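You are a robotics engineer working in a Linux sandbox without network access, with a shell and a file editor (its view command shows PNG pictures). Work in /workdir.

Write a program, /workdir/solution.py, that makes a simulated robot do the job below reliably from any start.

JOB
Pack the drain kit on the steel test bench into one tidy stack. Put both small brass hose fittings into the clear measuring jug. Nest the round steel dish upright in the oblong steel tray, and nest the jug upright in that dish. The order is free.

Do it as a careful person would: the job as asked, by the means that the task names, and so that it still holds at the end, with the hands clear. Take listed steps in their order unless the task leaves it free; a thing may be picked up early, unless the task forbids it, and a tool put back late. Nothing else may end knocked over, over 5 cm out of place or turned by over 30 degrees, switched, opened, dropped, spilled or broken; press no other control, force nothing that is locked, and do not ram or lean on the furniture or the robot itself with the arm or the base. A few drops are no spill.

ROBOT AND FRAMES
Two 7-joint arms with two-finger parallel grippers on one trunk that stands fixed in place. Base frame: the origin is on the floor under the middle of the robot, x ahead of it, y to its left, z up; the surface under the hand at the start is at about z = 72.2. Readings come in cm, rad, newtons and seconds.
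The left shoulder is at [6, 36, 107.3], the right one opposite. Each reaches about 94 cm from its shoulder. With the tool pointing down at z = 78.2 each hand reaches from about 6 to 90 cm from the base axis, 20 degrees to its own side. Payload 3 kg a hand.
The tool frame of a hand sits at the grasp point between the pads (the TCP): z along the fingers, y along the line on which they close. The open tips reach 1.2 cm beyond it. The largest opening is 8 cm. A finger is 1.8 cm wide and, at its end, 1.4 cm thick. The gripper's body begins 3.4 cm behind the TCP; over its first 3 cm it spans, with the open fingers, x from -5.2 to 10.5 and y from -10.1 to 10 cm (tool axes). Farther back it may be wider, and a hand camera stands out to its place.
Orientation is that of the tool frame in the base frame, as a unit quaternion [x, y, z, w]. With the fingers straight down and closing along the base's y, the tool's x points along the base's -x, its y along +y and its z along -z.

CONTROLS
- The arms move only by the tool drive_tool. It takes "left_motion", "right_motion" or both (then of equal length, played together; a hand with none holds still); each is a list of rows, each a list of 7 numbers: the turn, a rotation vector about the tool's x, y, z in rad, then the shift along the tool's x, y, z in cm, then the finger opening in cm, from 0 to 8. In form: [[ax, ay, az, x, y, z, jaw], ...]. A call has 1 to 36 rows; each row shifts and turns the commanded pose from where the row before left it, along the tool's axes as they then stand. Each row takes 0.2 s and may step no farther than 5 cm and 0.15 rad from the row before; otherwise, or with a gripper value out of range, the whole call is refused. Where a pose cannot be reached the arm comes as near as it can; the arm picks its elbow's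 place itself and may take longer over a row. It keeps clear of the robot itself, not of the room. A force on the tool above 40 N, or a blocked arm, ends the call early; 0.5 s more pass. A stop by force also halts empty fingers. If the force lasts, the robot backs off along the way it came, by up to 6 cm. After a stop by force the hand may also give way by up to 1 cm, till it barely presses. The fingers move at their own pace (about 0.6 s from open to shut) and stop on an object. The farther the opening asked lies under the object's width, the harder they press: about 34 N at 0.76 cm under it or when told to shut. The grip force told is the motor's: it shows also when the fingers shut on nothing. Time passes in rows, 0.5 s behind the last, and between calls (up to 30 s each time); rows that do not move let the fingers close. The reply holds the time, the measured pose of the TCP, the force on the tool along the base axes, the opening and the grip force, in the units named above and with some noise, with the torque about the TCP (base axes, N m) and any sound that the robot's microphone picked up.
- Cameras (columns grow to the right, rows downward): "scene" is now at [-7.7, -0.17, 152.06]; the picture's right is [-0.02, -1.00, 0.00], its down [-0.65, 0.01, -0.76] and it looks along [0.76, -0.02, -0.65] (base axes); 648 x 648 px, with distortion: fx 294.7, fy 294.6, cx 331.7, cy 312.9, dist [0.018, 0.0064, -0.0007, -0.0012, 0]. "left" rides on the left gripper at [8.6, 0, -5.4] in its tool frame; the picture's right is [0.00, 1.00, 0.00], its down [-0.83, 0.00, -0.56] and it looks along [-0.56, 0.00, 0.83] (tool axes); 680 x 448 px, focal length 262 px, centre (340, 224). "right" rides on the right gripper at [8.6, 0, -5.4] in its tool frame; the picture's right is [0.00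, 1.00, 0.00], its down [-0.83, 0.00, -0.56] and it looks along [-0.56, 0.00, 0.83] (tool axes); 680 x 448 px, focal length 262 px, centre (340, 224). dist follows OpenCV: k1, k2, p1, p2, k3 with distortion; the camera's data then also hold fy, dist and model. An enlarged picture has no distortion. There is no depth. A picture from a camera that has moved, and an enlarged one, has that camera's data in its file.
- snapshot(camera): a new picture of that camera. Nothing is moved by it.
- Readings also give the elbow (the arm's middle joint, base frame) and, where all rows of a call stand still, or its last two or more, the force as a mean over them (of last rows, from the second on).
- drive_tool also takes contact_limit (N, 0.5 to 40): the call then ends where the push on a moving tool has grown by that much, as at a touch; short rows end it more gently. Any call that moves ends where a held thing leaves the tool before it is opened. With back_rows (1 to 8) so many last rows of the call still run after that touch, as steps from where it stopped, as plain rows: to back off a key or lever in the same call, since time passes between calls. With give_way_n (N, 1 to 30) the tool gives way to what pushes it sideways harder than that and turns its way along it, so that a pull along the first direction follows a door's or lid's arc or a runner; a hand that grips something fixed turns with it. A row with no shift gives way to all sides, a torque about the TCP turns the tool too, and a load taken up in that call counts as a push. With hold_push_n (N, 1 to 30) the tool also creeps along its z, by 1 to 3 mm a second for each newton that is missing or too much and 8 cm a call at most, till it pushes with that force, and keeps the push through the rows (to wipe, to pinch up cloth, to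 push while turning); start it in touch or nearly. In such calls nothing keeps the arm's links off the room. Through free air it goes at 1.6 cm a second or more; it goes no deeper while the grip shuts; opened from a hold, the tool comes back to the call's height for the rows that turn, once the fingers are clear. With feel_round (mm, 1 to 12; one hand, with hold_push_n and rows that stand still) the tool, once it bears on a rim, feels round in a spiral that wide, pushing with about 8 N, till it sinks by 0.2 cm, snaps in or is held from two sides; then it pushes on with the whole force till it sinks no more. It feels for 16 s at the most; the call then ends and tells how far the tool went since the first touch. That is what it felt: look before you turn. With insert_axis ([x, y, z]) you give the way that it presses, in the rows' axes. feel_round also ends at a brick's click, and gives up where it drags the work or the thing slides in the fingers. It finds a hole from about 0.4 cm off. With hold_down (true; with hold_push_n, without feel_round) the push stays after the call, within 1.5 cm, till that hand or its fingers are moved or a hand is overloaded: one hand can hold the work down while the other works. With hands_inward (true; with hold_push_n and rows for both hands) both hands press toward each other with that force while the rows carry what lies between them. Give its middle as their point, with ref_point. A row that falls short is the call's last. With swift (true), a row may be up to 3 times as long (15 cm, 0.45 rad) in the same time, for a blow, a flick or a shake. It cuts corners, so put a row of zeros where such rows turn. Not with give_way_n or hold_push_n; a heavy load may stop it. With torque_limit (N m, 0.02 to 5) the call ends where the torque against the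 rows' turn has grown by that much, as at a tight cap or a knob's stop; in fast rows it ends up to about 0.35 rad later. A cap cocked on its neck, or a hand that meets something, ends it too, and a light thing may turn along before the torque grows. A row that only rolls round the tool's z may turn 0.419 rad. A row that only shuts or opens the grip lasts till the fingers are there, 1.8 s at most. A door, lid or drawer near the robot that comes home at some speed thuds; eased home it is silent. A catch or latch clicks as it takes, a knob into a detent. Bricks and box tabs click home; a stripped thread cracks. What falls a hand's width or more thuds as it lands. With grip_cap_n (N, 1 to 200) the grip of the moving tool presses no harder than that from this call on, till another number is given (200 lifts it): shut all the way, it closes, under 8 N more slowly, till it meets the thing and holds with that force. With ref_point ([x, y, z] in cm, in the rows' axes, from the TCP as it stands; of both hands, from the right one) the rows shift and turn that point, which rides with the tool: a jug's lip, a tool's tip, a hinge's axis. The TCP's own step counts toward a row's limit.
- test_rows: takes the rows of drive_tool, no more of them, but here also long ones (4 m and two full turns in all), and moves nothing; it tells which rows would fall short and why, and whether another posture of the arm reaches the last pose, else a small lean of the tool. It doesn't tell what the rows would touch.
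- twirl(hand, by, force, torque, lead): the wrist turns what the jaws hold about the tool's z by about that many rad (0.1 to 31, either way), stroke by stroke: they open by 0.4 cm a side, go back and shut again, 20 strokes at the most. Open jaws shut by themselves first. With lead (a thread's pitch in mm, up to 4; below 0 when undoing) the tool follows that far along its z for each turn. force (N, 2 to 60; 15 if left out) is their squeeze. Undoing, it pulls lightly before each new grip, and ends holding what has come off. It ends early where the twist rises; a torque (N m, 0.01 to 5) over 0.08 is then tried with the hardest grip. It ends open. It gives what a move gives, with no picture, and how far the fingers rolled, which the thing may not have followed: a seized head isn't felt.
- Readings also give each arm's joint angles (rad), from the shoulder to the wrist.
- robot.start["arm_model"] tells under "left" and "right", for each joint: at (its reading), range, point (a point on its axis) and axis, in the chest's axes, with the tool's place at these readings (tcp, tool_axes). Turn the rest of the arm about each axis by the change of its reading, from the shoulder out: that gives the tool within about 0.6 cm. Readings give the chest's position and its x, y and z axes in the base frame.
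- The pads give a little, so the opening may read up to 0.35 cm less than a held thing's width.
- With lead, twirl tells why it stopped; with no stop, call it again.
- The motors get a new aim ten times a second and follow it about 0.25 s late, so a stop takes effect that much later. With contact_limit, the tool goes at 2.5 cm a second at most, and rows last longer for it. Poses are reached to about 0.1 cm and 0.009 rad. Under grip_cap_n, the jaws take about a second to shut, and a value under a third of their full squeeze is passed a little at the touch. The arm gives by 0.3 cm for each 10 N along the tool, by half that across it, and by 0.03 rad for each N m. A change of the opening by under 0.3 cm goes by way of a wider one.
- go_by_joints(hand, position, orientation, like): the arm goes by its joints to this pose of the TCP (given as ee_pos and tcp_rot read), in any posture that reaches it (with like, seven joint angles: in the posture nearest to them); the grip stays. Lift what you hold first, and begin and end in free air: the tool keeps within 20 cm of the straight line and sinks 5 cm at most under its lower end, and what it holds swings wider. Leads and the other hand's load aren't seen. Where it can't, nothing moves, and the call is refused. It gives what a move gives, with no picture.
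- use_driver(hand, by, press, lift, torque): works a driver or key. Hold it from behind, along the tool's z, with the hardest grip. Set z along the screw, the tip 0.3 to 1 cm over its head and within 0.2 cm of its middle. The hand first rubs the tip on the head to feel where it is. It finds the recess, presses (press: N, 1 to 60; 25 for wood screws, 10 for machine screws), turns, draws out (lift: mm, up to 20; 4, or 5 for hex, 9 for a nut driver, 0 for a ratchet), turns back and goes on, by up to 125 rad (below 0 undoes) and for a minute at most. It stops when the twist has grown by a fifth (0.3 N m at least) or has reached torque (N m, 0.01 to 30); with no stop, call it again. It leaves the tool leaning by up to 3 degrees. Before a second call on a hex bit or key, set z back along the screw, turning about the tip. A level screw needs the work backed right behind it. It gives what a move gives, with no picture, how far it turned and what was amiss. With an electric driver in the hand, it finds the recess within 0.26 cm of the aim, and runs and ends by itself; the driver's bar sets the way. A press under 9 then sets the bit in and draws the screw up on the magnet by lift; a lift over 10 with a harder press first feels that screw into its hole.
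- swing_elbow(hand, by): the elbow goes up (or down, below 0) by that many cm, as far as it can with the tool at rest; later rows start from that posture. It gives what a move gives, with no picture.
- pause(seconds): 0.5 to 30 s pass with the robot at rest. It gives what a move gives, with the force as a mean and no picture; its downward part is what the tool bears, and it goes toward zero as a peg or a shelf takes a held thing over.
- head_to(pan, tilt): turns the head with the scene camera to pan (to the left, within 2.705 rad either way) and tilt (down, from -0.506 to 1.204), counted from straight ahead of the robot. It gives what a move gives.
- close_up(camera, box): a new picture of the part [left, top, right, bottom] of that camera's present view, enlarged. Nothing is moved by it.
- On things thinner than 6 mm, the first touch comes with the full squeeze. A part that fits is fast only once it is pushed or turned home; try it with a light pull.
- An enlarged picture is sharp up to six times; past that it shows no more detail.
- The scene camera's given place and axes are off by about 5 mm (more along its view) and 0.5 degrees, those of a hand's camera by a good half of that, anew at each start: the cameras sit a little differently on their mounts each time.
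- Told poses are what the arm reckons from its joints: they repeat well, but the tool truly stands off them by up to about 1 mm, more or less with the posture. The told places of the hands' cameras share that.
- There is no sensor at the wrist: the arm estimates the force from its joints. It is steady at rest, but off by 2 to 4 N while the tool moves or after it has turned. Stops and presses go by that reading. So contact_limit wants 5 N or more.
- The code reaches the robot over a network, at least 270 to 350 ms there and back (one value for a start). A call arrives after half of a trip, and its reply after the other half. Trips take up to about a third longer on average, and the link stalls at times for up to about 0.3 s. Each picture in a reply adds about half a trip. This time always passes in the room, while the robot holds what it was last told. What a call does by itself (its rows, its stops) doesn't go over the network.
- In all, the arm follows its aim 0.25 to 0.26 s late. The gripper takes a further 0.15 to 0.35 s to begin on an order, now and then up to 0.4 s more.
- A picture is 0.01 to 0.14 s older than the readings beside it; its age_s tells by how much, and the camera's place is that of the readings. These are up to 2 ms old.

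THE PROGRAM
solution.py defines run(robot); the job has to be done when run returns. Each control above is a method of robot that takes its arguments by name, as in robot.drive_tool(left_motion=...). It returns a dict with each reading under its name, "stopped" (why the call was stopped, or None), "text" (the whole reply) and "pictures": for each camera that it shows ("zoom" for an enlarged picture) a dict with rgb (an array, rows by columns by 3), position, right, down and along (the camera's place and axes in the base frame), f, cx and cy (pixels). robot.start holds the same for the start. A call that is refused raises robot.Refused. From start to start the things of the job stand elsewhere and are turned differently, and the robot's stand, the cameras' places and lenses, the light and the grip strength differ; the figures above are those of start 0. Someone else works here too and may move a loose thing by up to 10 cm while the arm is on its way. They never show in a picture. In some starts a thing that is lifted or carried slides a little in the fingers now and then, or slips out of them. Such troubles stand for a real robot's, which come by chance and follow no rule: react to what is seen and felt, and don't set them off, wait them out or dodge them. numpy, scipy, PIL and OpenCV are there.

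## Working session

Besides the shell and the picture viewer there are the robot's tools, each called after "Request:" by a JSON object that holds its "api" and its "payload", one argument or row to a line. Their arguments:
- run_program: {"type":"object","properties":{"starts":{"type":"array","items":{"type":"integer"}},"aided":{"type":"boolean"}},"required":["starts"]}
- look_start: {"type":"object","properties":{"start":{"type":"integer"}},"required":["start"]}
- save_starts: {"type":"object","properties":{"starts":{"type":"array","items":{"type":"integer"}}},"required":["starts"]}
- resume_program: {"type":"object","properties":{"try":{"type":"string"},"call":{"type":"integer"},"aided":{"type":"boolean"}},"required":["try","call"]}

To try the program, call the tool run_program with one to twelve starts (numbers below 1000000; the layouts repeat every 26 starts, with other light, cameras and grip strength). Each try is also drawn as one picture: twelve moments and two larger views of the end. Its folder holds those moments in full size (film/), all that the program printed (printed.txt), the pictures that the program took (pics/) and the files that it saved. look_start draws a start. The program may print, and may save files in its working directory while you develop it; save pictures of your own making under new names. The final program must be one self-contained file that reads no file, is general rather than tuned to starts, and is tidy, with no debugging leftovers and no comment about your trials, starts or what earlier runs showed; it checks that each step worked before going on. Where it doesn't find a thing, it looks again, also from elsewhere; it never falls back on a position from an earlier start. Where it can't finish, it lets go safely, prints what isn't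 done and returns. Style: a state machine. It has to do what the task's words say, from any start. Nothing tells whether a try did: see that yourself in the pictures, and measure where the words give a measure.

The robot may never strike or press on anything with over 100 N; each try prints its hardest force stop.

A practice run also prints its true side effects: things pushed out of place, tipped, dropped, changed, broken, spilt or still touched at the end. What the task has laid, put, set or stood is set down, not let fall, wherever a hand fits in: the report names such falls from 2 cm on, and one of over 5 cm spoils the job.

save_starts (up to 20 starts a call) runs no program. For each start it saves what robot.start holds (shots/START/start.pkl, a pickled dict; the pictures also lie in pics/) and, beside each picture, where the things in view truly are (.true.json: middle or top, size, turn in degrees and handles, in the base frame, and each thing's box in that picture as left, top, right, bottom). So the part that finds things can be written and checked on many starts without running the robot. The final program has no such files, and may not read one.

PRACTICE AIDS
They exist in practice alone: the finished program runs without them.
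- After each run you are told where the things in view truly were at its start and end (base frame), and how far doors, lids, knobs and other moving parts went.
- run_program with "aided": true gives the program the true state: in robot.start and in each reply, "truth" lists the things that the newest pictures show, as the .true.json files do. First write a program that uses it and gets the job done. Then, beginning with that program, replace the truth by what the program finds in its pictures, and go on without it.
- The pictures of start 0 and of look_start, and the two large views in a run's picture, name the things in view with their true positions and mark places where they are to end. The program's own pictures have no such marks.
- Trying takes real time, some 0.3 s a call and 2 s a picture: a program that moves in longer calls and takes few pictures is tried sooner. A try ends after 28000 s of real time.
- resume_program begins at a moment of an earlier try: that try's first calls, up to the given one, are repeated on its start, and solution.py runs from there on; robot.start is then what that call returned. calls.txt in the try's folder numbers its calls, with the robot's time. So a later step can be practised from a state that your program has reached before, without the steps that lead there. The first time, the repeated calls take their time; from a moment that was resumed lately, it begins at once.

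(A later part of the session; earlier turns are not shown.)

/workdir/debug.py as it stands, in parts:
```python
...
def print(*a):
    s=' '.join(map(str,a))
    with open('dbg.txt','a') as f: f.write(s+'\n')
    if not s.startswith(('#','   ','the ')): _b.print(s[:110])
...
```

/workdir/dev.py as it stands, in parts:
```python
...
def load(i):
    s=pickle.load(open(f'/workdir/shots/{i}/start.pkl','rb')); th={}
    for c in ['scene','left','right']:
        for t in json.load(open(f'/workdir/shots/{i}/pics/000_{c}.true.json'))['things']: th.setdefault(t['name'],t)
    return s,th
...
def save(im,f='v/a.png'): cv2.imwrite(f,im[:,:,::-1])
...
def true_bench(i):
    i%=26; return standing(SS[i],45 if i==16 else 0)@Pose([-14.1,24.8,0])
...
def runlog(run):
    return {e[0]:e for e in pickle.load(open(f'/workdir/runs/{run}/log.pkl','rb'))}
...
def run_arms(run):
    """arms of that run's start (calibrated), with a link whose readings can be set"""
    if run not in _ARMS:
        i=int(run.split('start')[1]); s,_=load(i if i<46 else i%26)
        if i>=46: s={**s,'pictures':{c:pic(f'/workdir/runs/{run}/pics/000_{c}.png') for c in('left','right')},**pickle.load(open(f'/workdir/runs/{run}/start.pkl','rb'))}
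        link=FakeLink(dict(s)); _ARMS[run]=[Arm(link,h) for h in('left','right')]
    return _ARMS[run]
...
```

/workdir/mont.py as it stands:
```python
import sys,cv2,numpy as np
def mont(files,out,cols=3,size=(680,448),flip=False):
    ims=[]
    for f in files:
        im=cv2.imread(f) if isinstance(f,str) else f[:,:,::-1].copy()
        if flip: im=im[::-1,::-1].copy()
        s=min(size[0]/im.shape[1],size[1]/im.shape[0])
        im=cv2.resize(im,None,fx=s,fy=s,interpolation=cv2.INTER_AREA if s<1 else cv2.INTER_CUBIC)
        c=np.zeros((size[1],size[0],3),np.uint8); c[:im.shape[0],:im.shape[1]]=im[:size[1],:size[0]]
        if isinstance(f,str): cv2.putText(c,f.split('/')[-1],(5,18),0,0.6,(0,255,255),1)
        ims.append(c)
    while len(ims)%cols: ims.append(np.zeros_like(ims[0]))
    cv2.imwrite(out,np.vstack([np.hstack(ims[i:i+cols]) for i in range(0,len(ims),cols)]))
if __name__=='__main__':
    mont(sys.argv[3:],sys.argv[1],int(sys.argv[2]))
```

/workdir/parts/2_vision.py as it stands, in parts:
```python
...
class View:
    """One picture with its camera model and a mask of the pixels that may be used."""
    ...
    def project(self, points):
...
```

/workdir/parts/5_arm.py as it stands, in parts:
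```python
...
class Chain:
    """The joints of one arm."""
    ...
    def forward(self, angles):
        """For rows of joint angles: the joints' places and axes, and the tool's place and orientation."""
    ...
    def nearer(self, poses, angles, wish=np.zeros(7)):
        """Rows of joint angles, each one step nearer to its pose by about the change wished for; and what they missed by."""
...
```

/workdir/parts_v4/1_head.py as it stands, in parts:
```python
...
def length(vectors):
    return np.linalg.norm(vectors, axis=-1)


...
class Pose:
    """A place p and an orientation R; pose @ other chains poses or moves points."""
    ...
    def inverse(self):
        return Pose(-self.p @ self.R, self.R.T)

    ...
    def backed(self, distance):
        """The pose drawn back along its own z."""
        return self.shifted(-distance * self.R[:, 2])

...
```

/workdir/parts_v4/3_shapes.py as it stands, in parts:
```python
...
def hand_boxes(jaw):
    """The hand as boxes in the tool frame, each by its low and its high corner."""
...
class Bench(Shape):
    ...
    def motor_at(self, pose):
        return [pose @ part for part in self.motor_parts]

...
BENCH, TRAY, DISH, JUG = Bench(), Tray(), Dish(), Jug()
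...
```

```bash
cd /workdir && head -50 runs/034_start32/dbg.txt | cut -c1-200; sed -n 1,58p runs/034_start32/calls.txt | awk '{printf "%s:%s(%s) ", $1,$4,$2}'; python - <<'E'
from dev import *
L=runlog('034_start32')
for n,e in L.items():
    if 20<n<62: print(n,e[3]['left_ee_pos'],e[3]['left_joint angles'],e[3]['left_elbow'],e[3]['right_ee_pos'],e[3]['right_joint angles'])
E
```

```text
#0 t0 first_look [array([ 0.1 ,  0.01, -0.01]), array([-0.16,  0.01, -0.07])]
   #0 bench sh 0.38 seen 1.50 [ 46.19 -34.16  72.2 ] y-0 t0.0
#0 t0 survey 
   #6 bench sh 0.45 seen 1.47 [ 45.99 -34.13  72.2 ] y-0 t0.0
   #7 confirm dish True sh 0.90 seen 1.00 [57.78 31.25 72.2 ] y0 t0.0 err [0.08 0.05 0.  ] truetilt 0
   #8 confirm tray True sh 0.79 seen 1.00 [81.79 16.42 72.2 ] y46 t0.0 err [0.19 0.12 0.  ] truetilt 0 dyaw -0.4
   #9 confirm jug True sh 0.59 seen 1.00 [ 51.97 -10.38  72.2 ] y-87 t0.0 err [0.07 0.22 0.  ] truetilt 0 dyaw 3.0
   fittings [(array([52.44, 14.98]), 'union err [ 0.04 -0.02] dyaw -29 tilt 0'), (array([ 67.37, -35.25]), 'nipple err [0.07 0.05] dyaw -13 tilt 0')] doubtful 1 clutter 732
#9 t14 choose 
the right hand takes the fitting to the jug
#9 t14 approach right cost 0.0 [52.44 14.98 74.  ] lean 0 yaw 90 jaw 5.2 j5 -0.0
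   #15 fitting U sh 0.54 seen 1.00 [52.36 14.67] union err [-0.04 -0.33] dyaw 0 tilt 0
#15 t41 close_in gap 5.2 F [ 0.4 -0.7  0.2] at [52.44 14.97 88.08]
   #18 fitting U sh 0.57 seen 1.00 [52.5  14.59] union err [ 0.1  -0.41] dyaw 0 tilt 0
#18 t51 grasp right cost 0.4 [52.5  14.59 74.  ] lean 0 yaw 119 jaw 5.2 j5 -0.0
#20 t57 lift gap 3.35 F [ 1.9  0.3 -0.9] at [52.49 14.53 73.95]
#21 t59 carry right cost 0.0 [ 51.97 -10.38  84.3 ] lean 0 yaw 74 jaw 4.6 j5 -0.0
   #24 confirm jug True sh 0.64 seen 0.91 [ 51.82 -10.81  72.2 ] y-88 t0.0 err [-0.08 -0.21  0.  ] truetilt 0 dyaw 2.3
#24 t65 drop_in right cost 0.0 [ 51.82 -10.81  84.3 ] lean 0 yaw 74 jaw 4.6 j5 -0.0
   #28 in jug 1 area 10.6 mid [-0.2   0.02] true [array([-0.2 ,  0.11]), array([25.29, 14.41])]
#28 t74 choose gap 4.62 F [ 1.8  2.2 -1.5] at [ 51.79 -10.83  98.26]
the right hand takes the fitting to the jug
#28 t74 approach right cost 6.9 [ 66.06 -34.61  74.21] lean 50 yaw 80 jaw 8.0 j5 -0.6
   #33 fitting N sh 0.45 seen 1.00 [ 67.27 -35.59] nipple err [-0.03 -0.29] dyaw -1 tilt 0
#36 t99 close_in gap 8.0 F [-0.8 -0.2 -0.5] at [ 67.65 -28.53  80.09]
   #39 fitting N sh 0.55 seen 1.00 [ 67.24 -35.59] nipple err [-0.06 -0.29] dyaw -0 tilt 0
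#39 t101 grasp right cost 8.7 [ 66.2  -34.58  74.93] lean 51 yaw 62 jaw 8.0 j5 -0.6
#40 TEXT the right forearm leant on something, up to 45 N
#40 TEXT hardest press of base, trunk or arm so far: 44 N
grasp: the right arm stopped: stopped in row 6 (right hand): the arm was blocked (forearm on something outside); the commanded pose is now the measured one
#40 t106 recover gap 8.0 F [-1.2 -1.6 -0.4] at [ 66.93 -33.88  76.28]
#41 TEXT the right forearm leant on something, up to 5 N
#41 TEXT hardest press of base, trunk or arm so far: 44 N
#42 TEXT the right forearm leant on something, up to 5 N
#42 TEXT hardest press of base, trunk or arm so far: 44 N
#42 t108 survey 
#44 TEXT hardest press of base, trunk or arm so far: 44 N
   #45 elbow right [-0.442, -0.798, -0.279, 2.677, -0.279, 1.354, -0.682]
#45 TEXT hardest press of base, trunk or arm so far: 44 N
   #45 swing_elbow: right hand out of reach, approached as far as the arm can row 1
#46 TEXT hardest press of base, trunk or arm so far: 44 N
   #47 elbow right [-0.84, -0.874, -0.19, 2.676, -0.15, 1.333, -0.93]
#47 TEXT hardest press of base, trunk or arm so far: 44 N
   #47 swing_elbow: right hand out of reach, approached as far as the arm can row 1
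#48 TEXT hardest press of base, trunk or arm so far: 44 N
#49 TEXT hardest press of base, trunk or arm so far: 44 N
   #51 bench sh 0.60 seen 1.07 [ 46.2 -34.1  72.2] y0 t0.0
   #52 confirm dish True sh 0.76 seen 1.00 [57.76 31.23 72.2 ] y0 t0.0 err [0.06 0.03 0.  ] truetilt 0
   #53 confirm tray True sh 0.78 seen 1.00 [81.72 16.43 72.2 ] y46 t0.0 err [0.12 0.13 0.  ] truetilt 0 dyaw -0.3
   #54 confirm jug True sh 0.67 seen 0.97 [ 52.04 -10.66  72.2 ] y-91 t0.0 err [ 0.04 -0.06  0.  ] truetilt 0 dyaw 1.4
1:go_by_joints(4.5) 2:go_by_joints(7.4) 3:go_by_joints(10.9) 4:go_by_joints(14.3) 5:snapshot(14.7) 6:snapshot(15.3) 7:close_up(17.4) 8:close_up(19.4) 9:close_up(21.4) 10:go_by_joints(33.1) 11:test_rows(33.7) 12:drive_tool(39.3) 13:drive_tool(40.8) 14:snapshot(41.2) 15:close_up(41.9) 16:drive_tool(51.1) 17:snapshot(51.6) 18:close_up(52.3) 19:drive_tool(55.6) 20:drive_tool(57.2) 21:drive_tool(59.2) 22:test_rows(59.9) 23:drive_tool(65.2) 24:close_up(65.7) 25:drive_tool(69.8) 26:drive_tool(71.4) 27:drive_tool(74.3) 28:snapshot(74.7) 29:test_rows(79.3) 30:drive_tool(82.8) 31:drive_tool(85.2) 32:snapshot(85.7) 33:close_up(86.3) 34:test_rows(91.4) 35:drive_tool(93.5) 36:drive_tool(98.8) 37:drive_tool(101.4) 38:snapshot(101.9) 39:close_up(102.5) 40:drive_tool(105.6) 41:drive_tool(106.7) 42:drive_tool(108.3) 43:test_rows(108.8) 44:drive_tool(114.4) 45:swing_elbow(115.7) 46:drive_tool(117.2) 47:swing_elbow(118.8) 48:go_by_joints(121.5) 49:go_by_joints(125.1) 50:snapshot(125.5) 51:snapshot(126.1) 52:close_up(128.2) 53:close_up(130.1) 54:close_up(132.1) 55:go_by_joints(139.7) 56:test_rows(140.2) 57:drive_tool(145.0) 58:drive_tool(146.6) 24 [30.03, 46.99, 112.01] [-0.421, -0.979, -0.007, 2.738, -0.005, 1.384, -0.424] [-13.79, 27.2, 131.8] [52.04, -10.24, 90.68] [0.161, 0.202, 0.347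, 2.293, -0.117, 0.663, -0.707]
28 [30.05, 46.99, 112.0] [-0.421, -0.979, -0.007, 2.738, -0.005, 1.384, -0.424] [-13.79, 27.2, 131.8] [51.79, -10.83, 98.26] [0.138, 0.037, 0.367, 2.274, -0.016, 0.827, -0.778]
32 [30.03, 47.0, 112.0] [-0.421, -0.979, -0.007, 2.738, -0.005, 1.384, -0.424] [-13.79, 27.2, 131.8] [68.64, -20.22, 86.35] [0.386, 0.881, 0.087, 1.328, -0.733, 1.567, -0.686]
33 [30.03, 47.0, 112.0] [-0.421, -0.979, -0.007, 2.738, -0.005, 1.384, -0.424] [-13.79, 27.2, 131.8] [68.64, -20.22, 86.35] [0.386, 0.881, 0.087, 1.328, -0.733, 1.567, -0.686]
38 [30.03, 47.0, 112.0] [-0.421, -0.979, -0.007, 2.738, -0.005, 1.384, -0.424] [-13.79, 27.2, 131.8] [66.97, -31.15, 77.7] [0.291, 0.904, -0.005, 1.539, -0.773, 1.326, -0.443]
39 [30.03, 47.0, 112.0] [-0.421, -0.979, -0.007, 2.738, -0.005, 1.384, -0.424] [-13.79, 27.2, 131.8] [66.97, -31.15, 77.7] [0.291, 0.904, -0.005, 1.539, -0.773, 1.326, -0.443]
50 [58.13, 21.84, 110.17] [0.229, -0.044, 0.037, 2.04, 0.002, 1.145, 0.264] [12.62, 34.21, 139.21] [58.02, -24.23, 110.19] [0.187, -0.065, 0.035, 2.065, 0.002, 1.143, 0.22]
51 [58.13, 21.84, 110.17] [0.229, -0.044, 0.037, 2.04, 0.002, 1.145, 0.264] [12.62, 34.21, 139.21] [58.02, -24.23, 110.19] [0.187, -0.065, 0.035, 2.065, 0.002, 1.143, 0.22]
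52 [58.13, 21.84, 110.17] [0.229, -0.044, 0.037, 2.04, 0.002, 1.145, 0.264] [12.62, 34.21, 139.21] [58.02, -24.23, 110.19] [0.187, -0.065, 0.035, 2.065, 0.002, 1.143, 0.22]
53 [58.13, 21.84, 110.17] [0.229, -0.044, 0.037, 2.04, 0.002, 1.145, 0.264] [12.62, 34.21, 139.21] [58.02, -24.23, 110.19] [0.187, -0.065, 0.035, 2.065, 0.002, 1.143, 0.22]
54 [58.13, 21.84, 110.17] [0.229, -0.044, 0.037, 2.04, 0.002, 1.145, 0.264] [12.62, 34.21, 139.21] [58.02, -24.23, 110.19] [0.187, -0.065, 0.035, 2.065, 0.002, 1.143, 0.22]
59 [30.02, 46.97, 111.99] [-0.422, -0.979, -0.003, 2.738, -0.003, 1.382, -0.426] [-13.79, 27.09, 131.81] [66.35, -30.47, 87.35] [0.274, 0.457, -0.124, 1.997, -0.443, 0.738, 1.899]
60 [30.02, 46.97, 111.99] [-0.422, -0.979, -0.003, 2.738, -0.003, 1.382, -0.426] [-13.79, 27.09, 131.81] [66.35, -30.47, 87.35] [0.274, 0.457, -0.124, 1.997, -0.443, 0.738, 1.899]
```

```bash
cd /workdir && cat > t57.py <<'E'
from dev import *
ims=[]
for i in (3,16):
    s,th=load(i); v=View(s['pictures']['scene']); items=[]
    im=cv2.resize(np.clip(v.rgb*1.2,0,255).astype(np.uint8),None,fx=2,fy=2,interpolation=cv2.INTER_CUBIC)
    for side in('left','right'):
        ch=Chain(s,side); J,A,p,R=[x[0] for x in ch.forward(np.array(s[side+'_joint angles'])[None])]
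        for P,c in[(J[3],(255,0,0)),(J[5],(255,0,0)),(J[5]+8.5*A[5],(0,255,0)),(J[5]-8.5*A[5],(0,0,255)),(J[5]+13*A[5],(0,255,0)),(J[5]-13*A[5],(0,0,255)),(J[6],(255,255,0))]:
            u=v.project(P[None])[0]*2+.5; cv2.circle(im,tuple(int(x) for x in u),4,c,-1)
    ims.append(im[300:1100])
save(np.vstack(ims))
a=run_arms('034_start32')[1]; ch=a.chain
tool=Pose([66.93,-33.88,76.28],Rotation.from_quat(runlog('034_start32')[39][3]['right_tcp_rot']).as_matrix())
q=np.array([0.291,0.904,-0.005,1.539,-0.773,1.326,-0.443])
for _ in range(5): q=ch.nearer([tool],q[None])[0][0]
J,A,p,R=[x[0] for x in ch.forward(q[None])]; print(J[3],J[5],J[6],A[5],J[5]+8.5*A[5],J[5]-8.5*A[5])
L=runlog('034_start29'); e=L[36][3]; tool=Pose([41.86,-36.93,74.97],Rotation.from_quat(e['left_tcp_rot']).as_matrix())
tb=true_bench(29)
for name,part in zip('body lugs shaft terminals feet eye cable'.split(),BENCH.motor_at(tb)):
    for d in (0,-0.6):
        loc=tool.backed(d).inverse()@part; B=hand_boxes(5.2); out=length(np.maximum(np.maximum(B[:,None,0]-loc,loc-B[:,None,1]),0)); k=np.unravel_index(out.argmin(),out.shape)
        print(name,d,out.min().round(2),'box',k[0],loc[k[1]],(tb@BENCH.motor).inverse()@part[k[1]])
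E
python t57.py; grep -n 'bench sh' runs/034_start29/dbg.txt | head -3; python -c "
from dev import *; print(true_bench(29).p)"
```

```text
[ 35.11 -28.39 120.02] [ 64.46 -21.45  94.86] [ 68.62 -26.29  82.57] [-0.71  0.53 -0.45] [ 58.39 -16.91  91.02] [ 70.53 -25.99  98.71]
body 0 3.29 box 5 [ -6.1  -11.55  -6.8 ] [ 0. 11.  0.]
body -0.6 3.09 box 5 [ -5.67 -11.61  -6.03] [-0.   10.91 -1.44]
lugs 0 5.24 box 4 [ -5.21 -12.78   0.09] [-0.    9.05 -6.79]
lugs -0.6 4.85 box 4 [ -5.21 -12.78  -0.51] [-0.    9.05 -6.79]
shaft 0 12.74 box 5 [-12.66 -18.22  -4.43] [-1.   1.4  0. ]
shaft -0.6 12.63 box 5 [-12.66 -18.22  -5.03] [-1.   1.4  0. ]
terminals 0 0.31 box 6 [-5.26 -2.01 -5.08] [ 7.44 17.   -1.86]
terminals -0.6 0.31 box 6 [-5.26 -2.01 -5.68] [ 7.44 17.   -1.86]
feet 0 6.27 box 2 [-5.41 -8.04  3.08] [ 4.5 11.  -9.5]
feet -0.6 6.12 box 2 [-5.41 -8.04  2.48] [ 4.5 11.  -9.5]
eye 0 20.45 box 8 [-24.57  -8.43 -11.73] [12.   0.5 11. ]
eye -0.6 20.45 box 8 [-24.57  -8.43 -12.33] [12.   0.5 11. ]
cable 0 9.79 box 6 [-14.82   3.51  -4.06] [17.5 13.   0.5]
cable -0.6 9.79 box 6 [-14.82   3.51  -4.66] [17.5 13.   0.5]
2:   #0 bench sh 0.43 seen 1.23 [ 26.46 -34.26  72.2 ] y-0 t0.0
4:   #6 bench sh 0.50 seen 1.46 [ 25.91 -34.34  72.2 ] y-0 t0.0
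41:   #52 bench sh 0.65 seen 1.05 [ 26.12 -34.94  72.2 ] y0 t0.0
[ 25.9 -34.   72.2]
```

View /workdir/v/a.png

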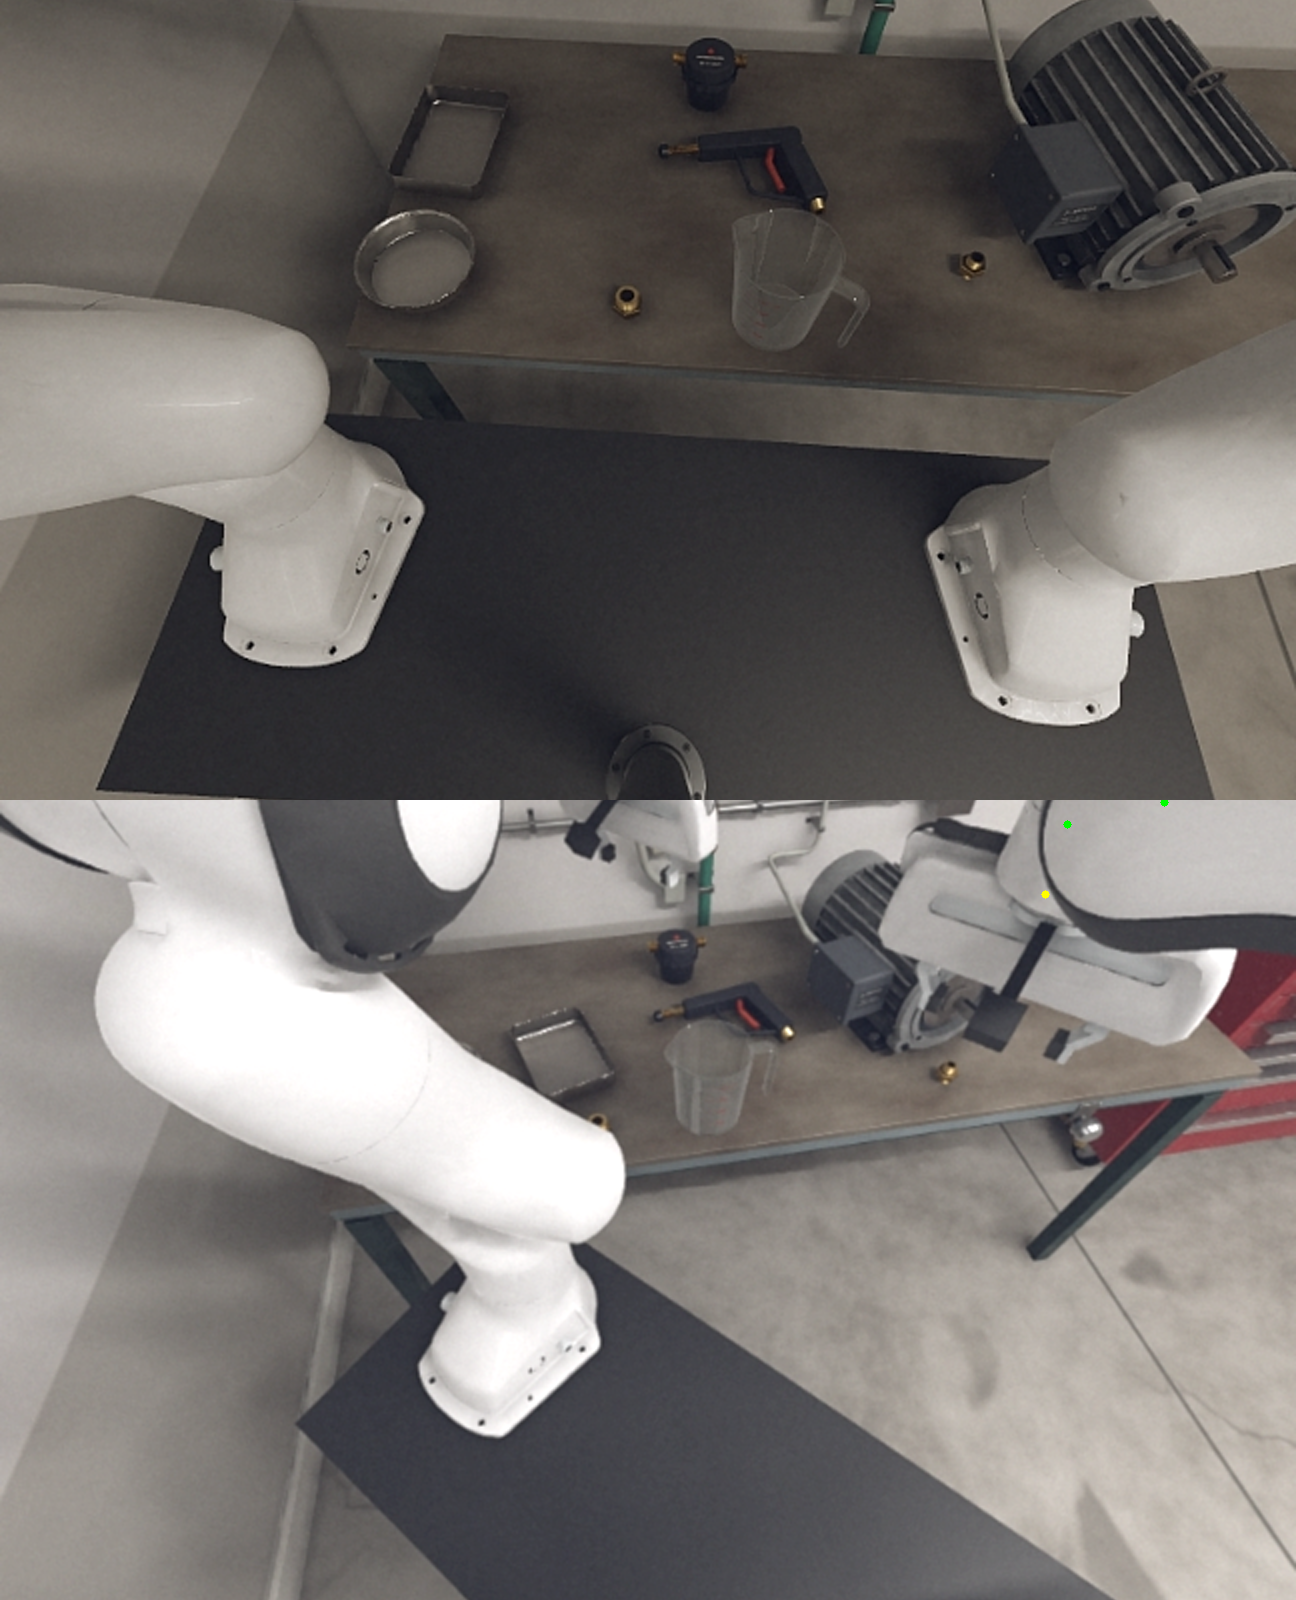

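```bash
cd /workdir && cat > t57.py <<'E'
from dev import *
ims=[]
for i in (0,1,5,9):
    s,th=load(i); v=View(s['pictures']['scene']); items=[]
    im=cv2.resize(np.clip(v.rgb*1.0,0,255).astype(np.uint8),None,fx=2,fy=2,interpolation=cv2.INTER_CUBIC)
    for side in('left','right'):
        ch=Chain(s,side); J,A,p,R=[x[0] for x in ch.forward(np.array(s[side+'_joint angles'])[None])]
        back=(J[3]-J[5])/length(J[3]-J[5])
        for P,c,r in[(J[5],(255,0,0),5.5),(J[5]+8*A[5],(0,255,0),5.5),(J[5]+8*A[4]*0+6*A[5]+10*A[4],(0,255,0),5.5),(J[5]+20*A[4],(255,0,0),5.5),(J[6]-R[:,2]*12,(255,255,0),5.5)]:
            u=v.project(P[None])[0]*2+.5; cv2.circle(im,tuple(int(x) for x in u),int(r*2*v.focal[0]/length(P-v.eye)),c,1)
    ims.append(im[250:700])
save(np.vstack(ims))
E
python t57.py
```

```text
(no output)
```

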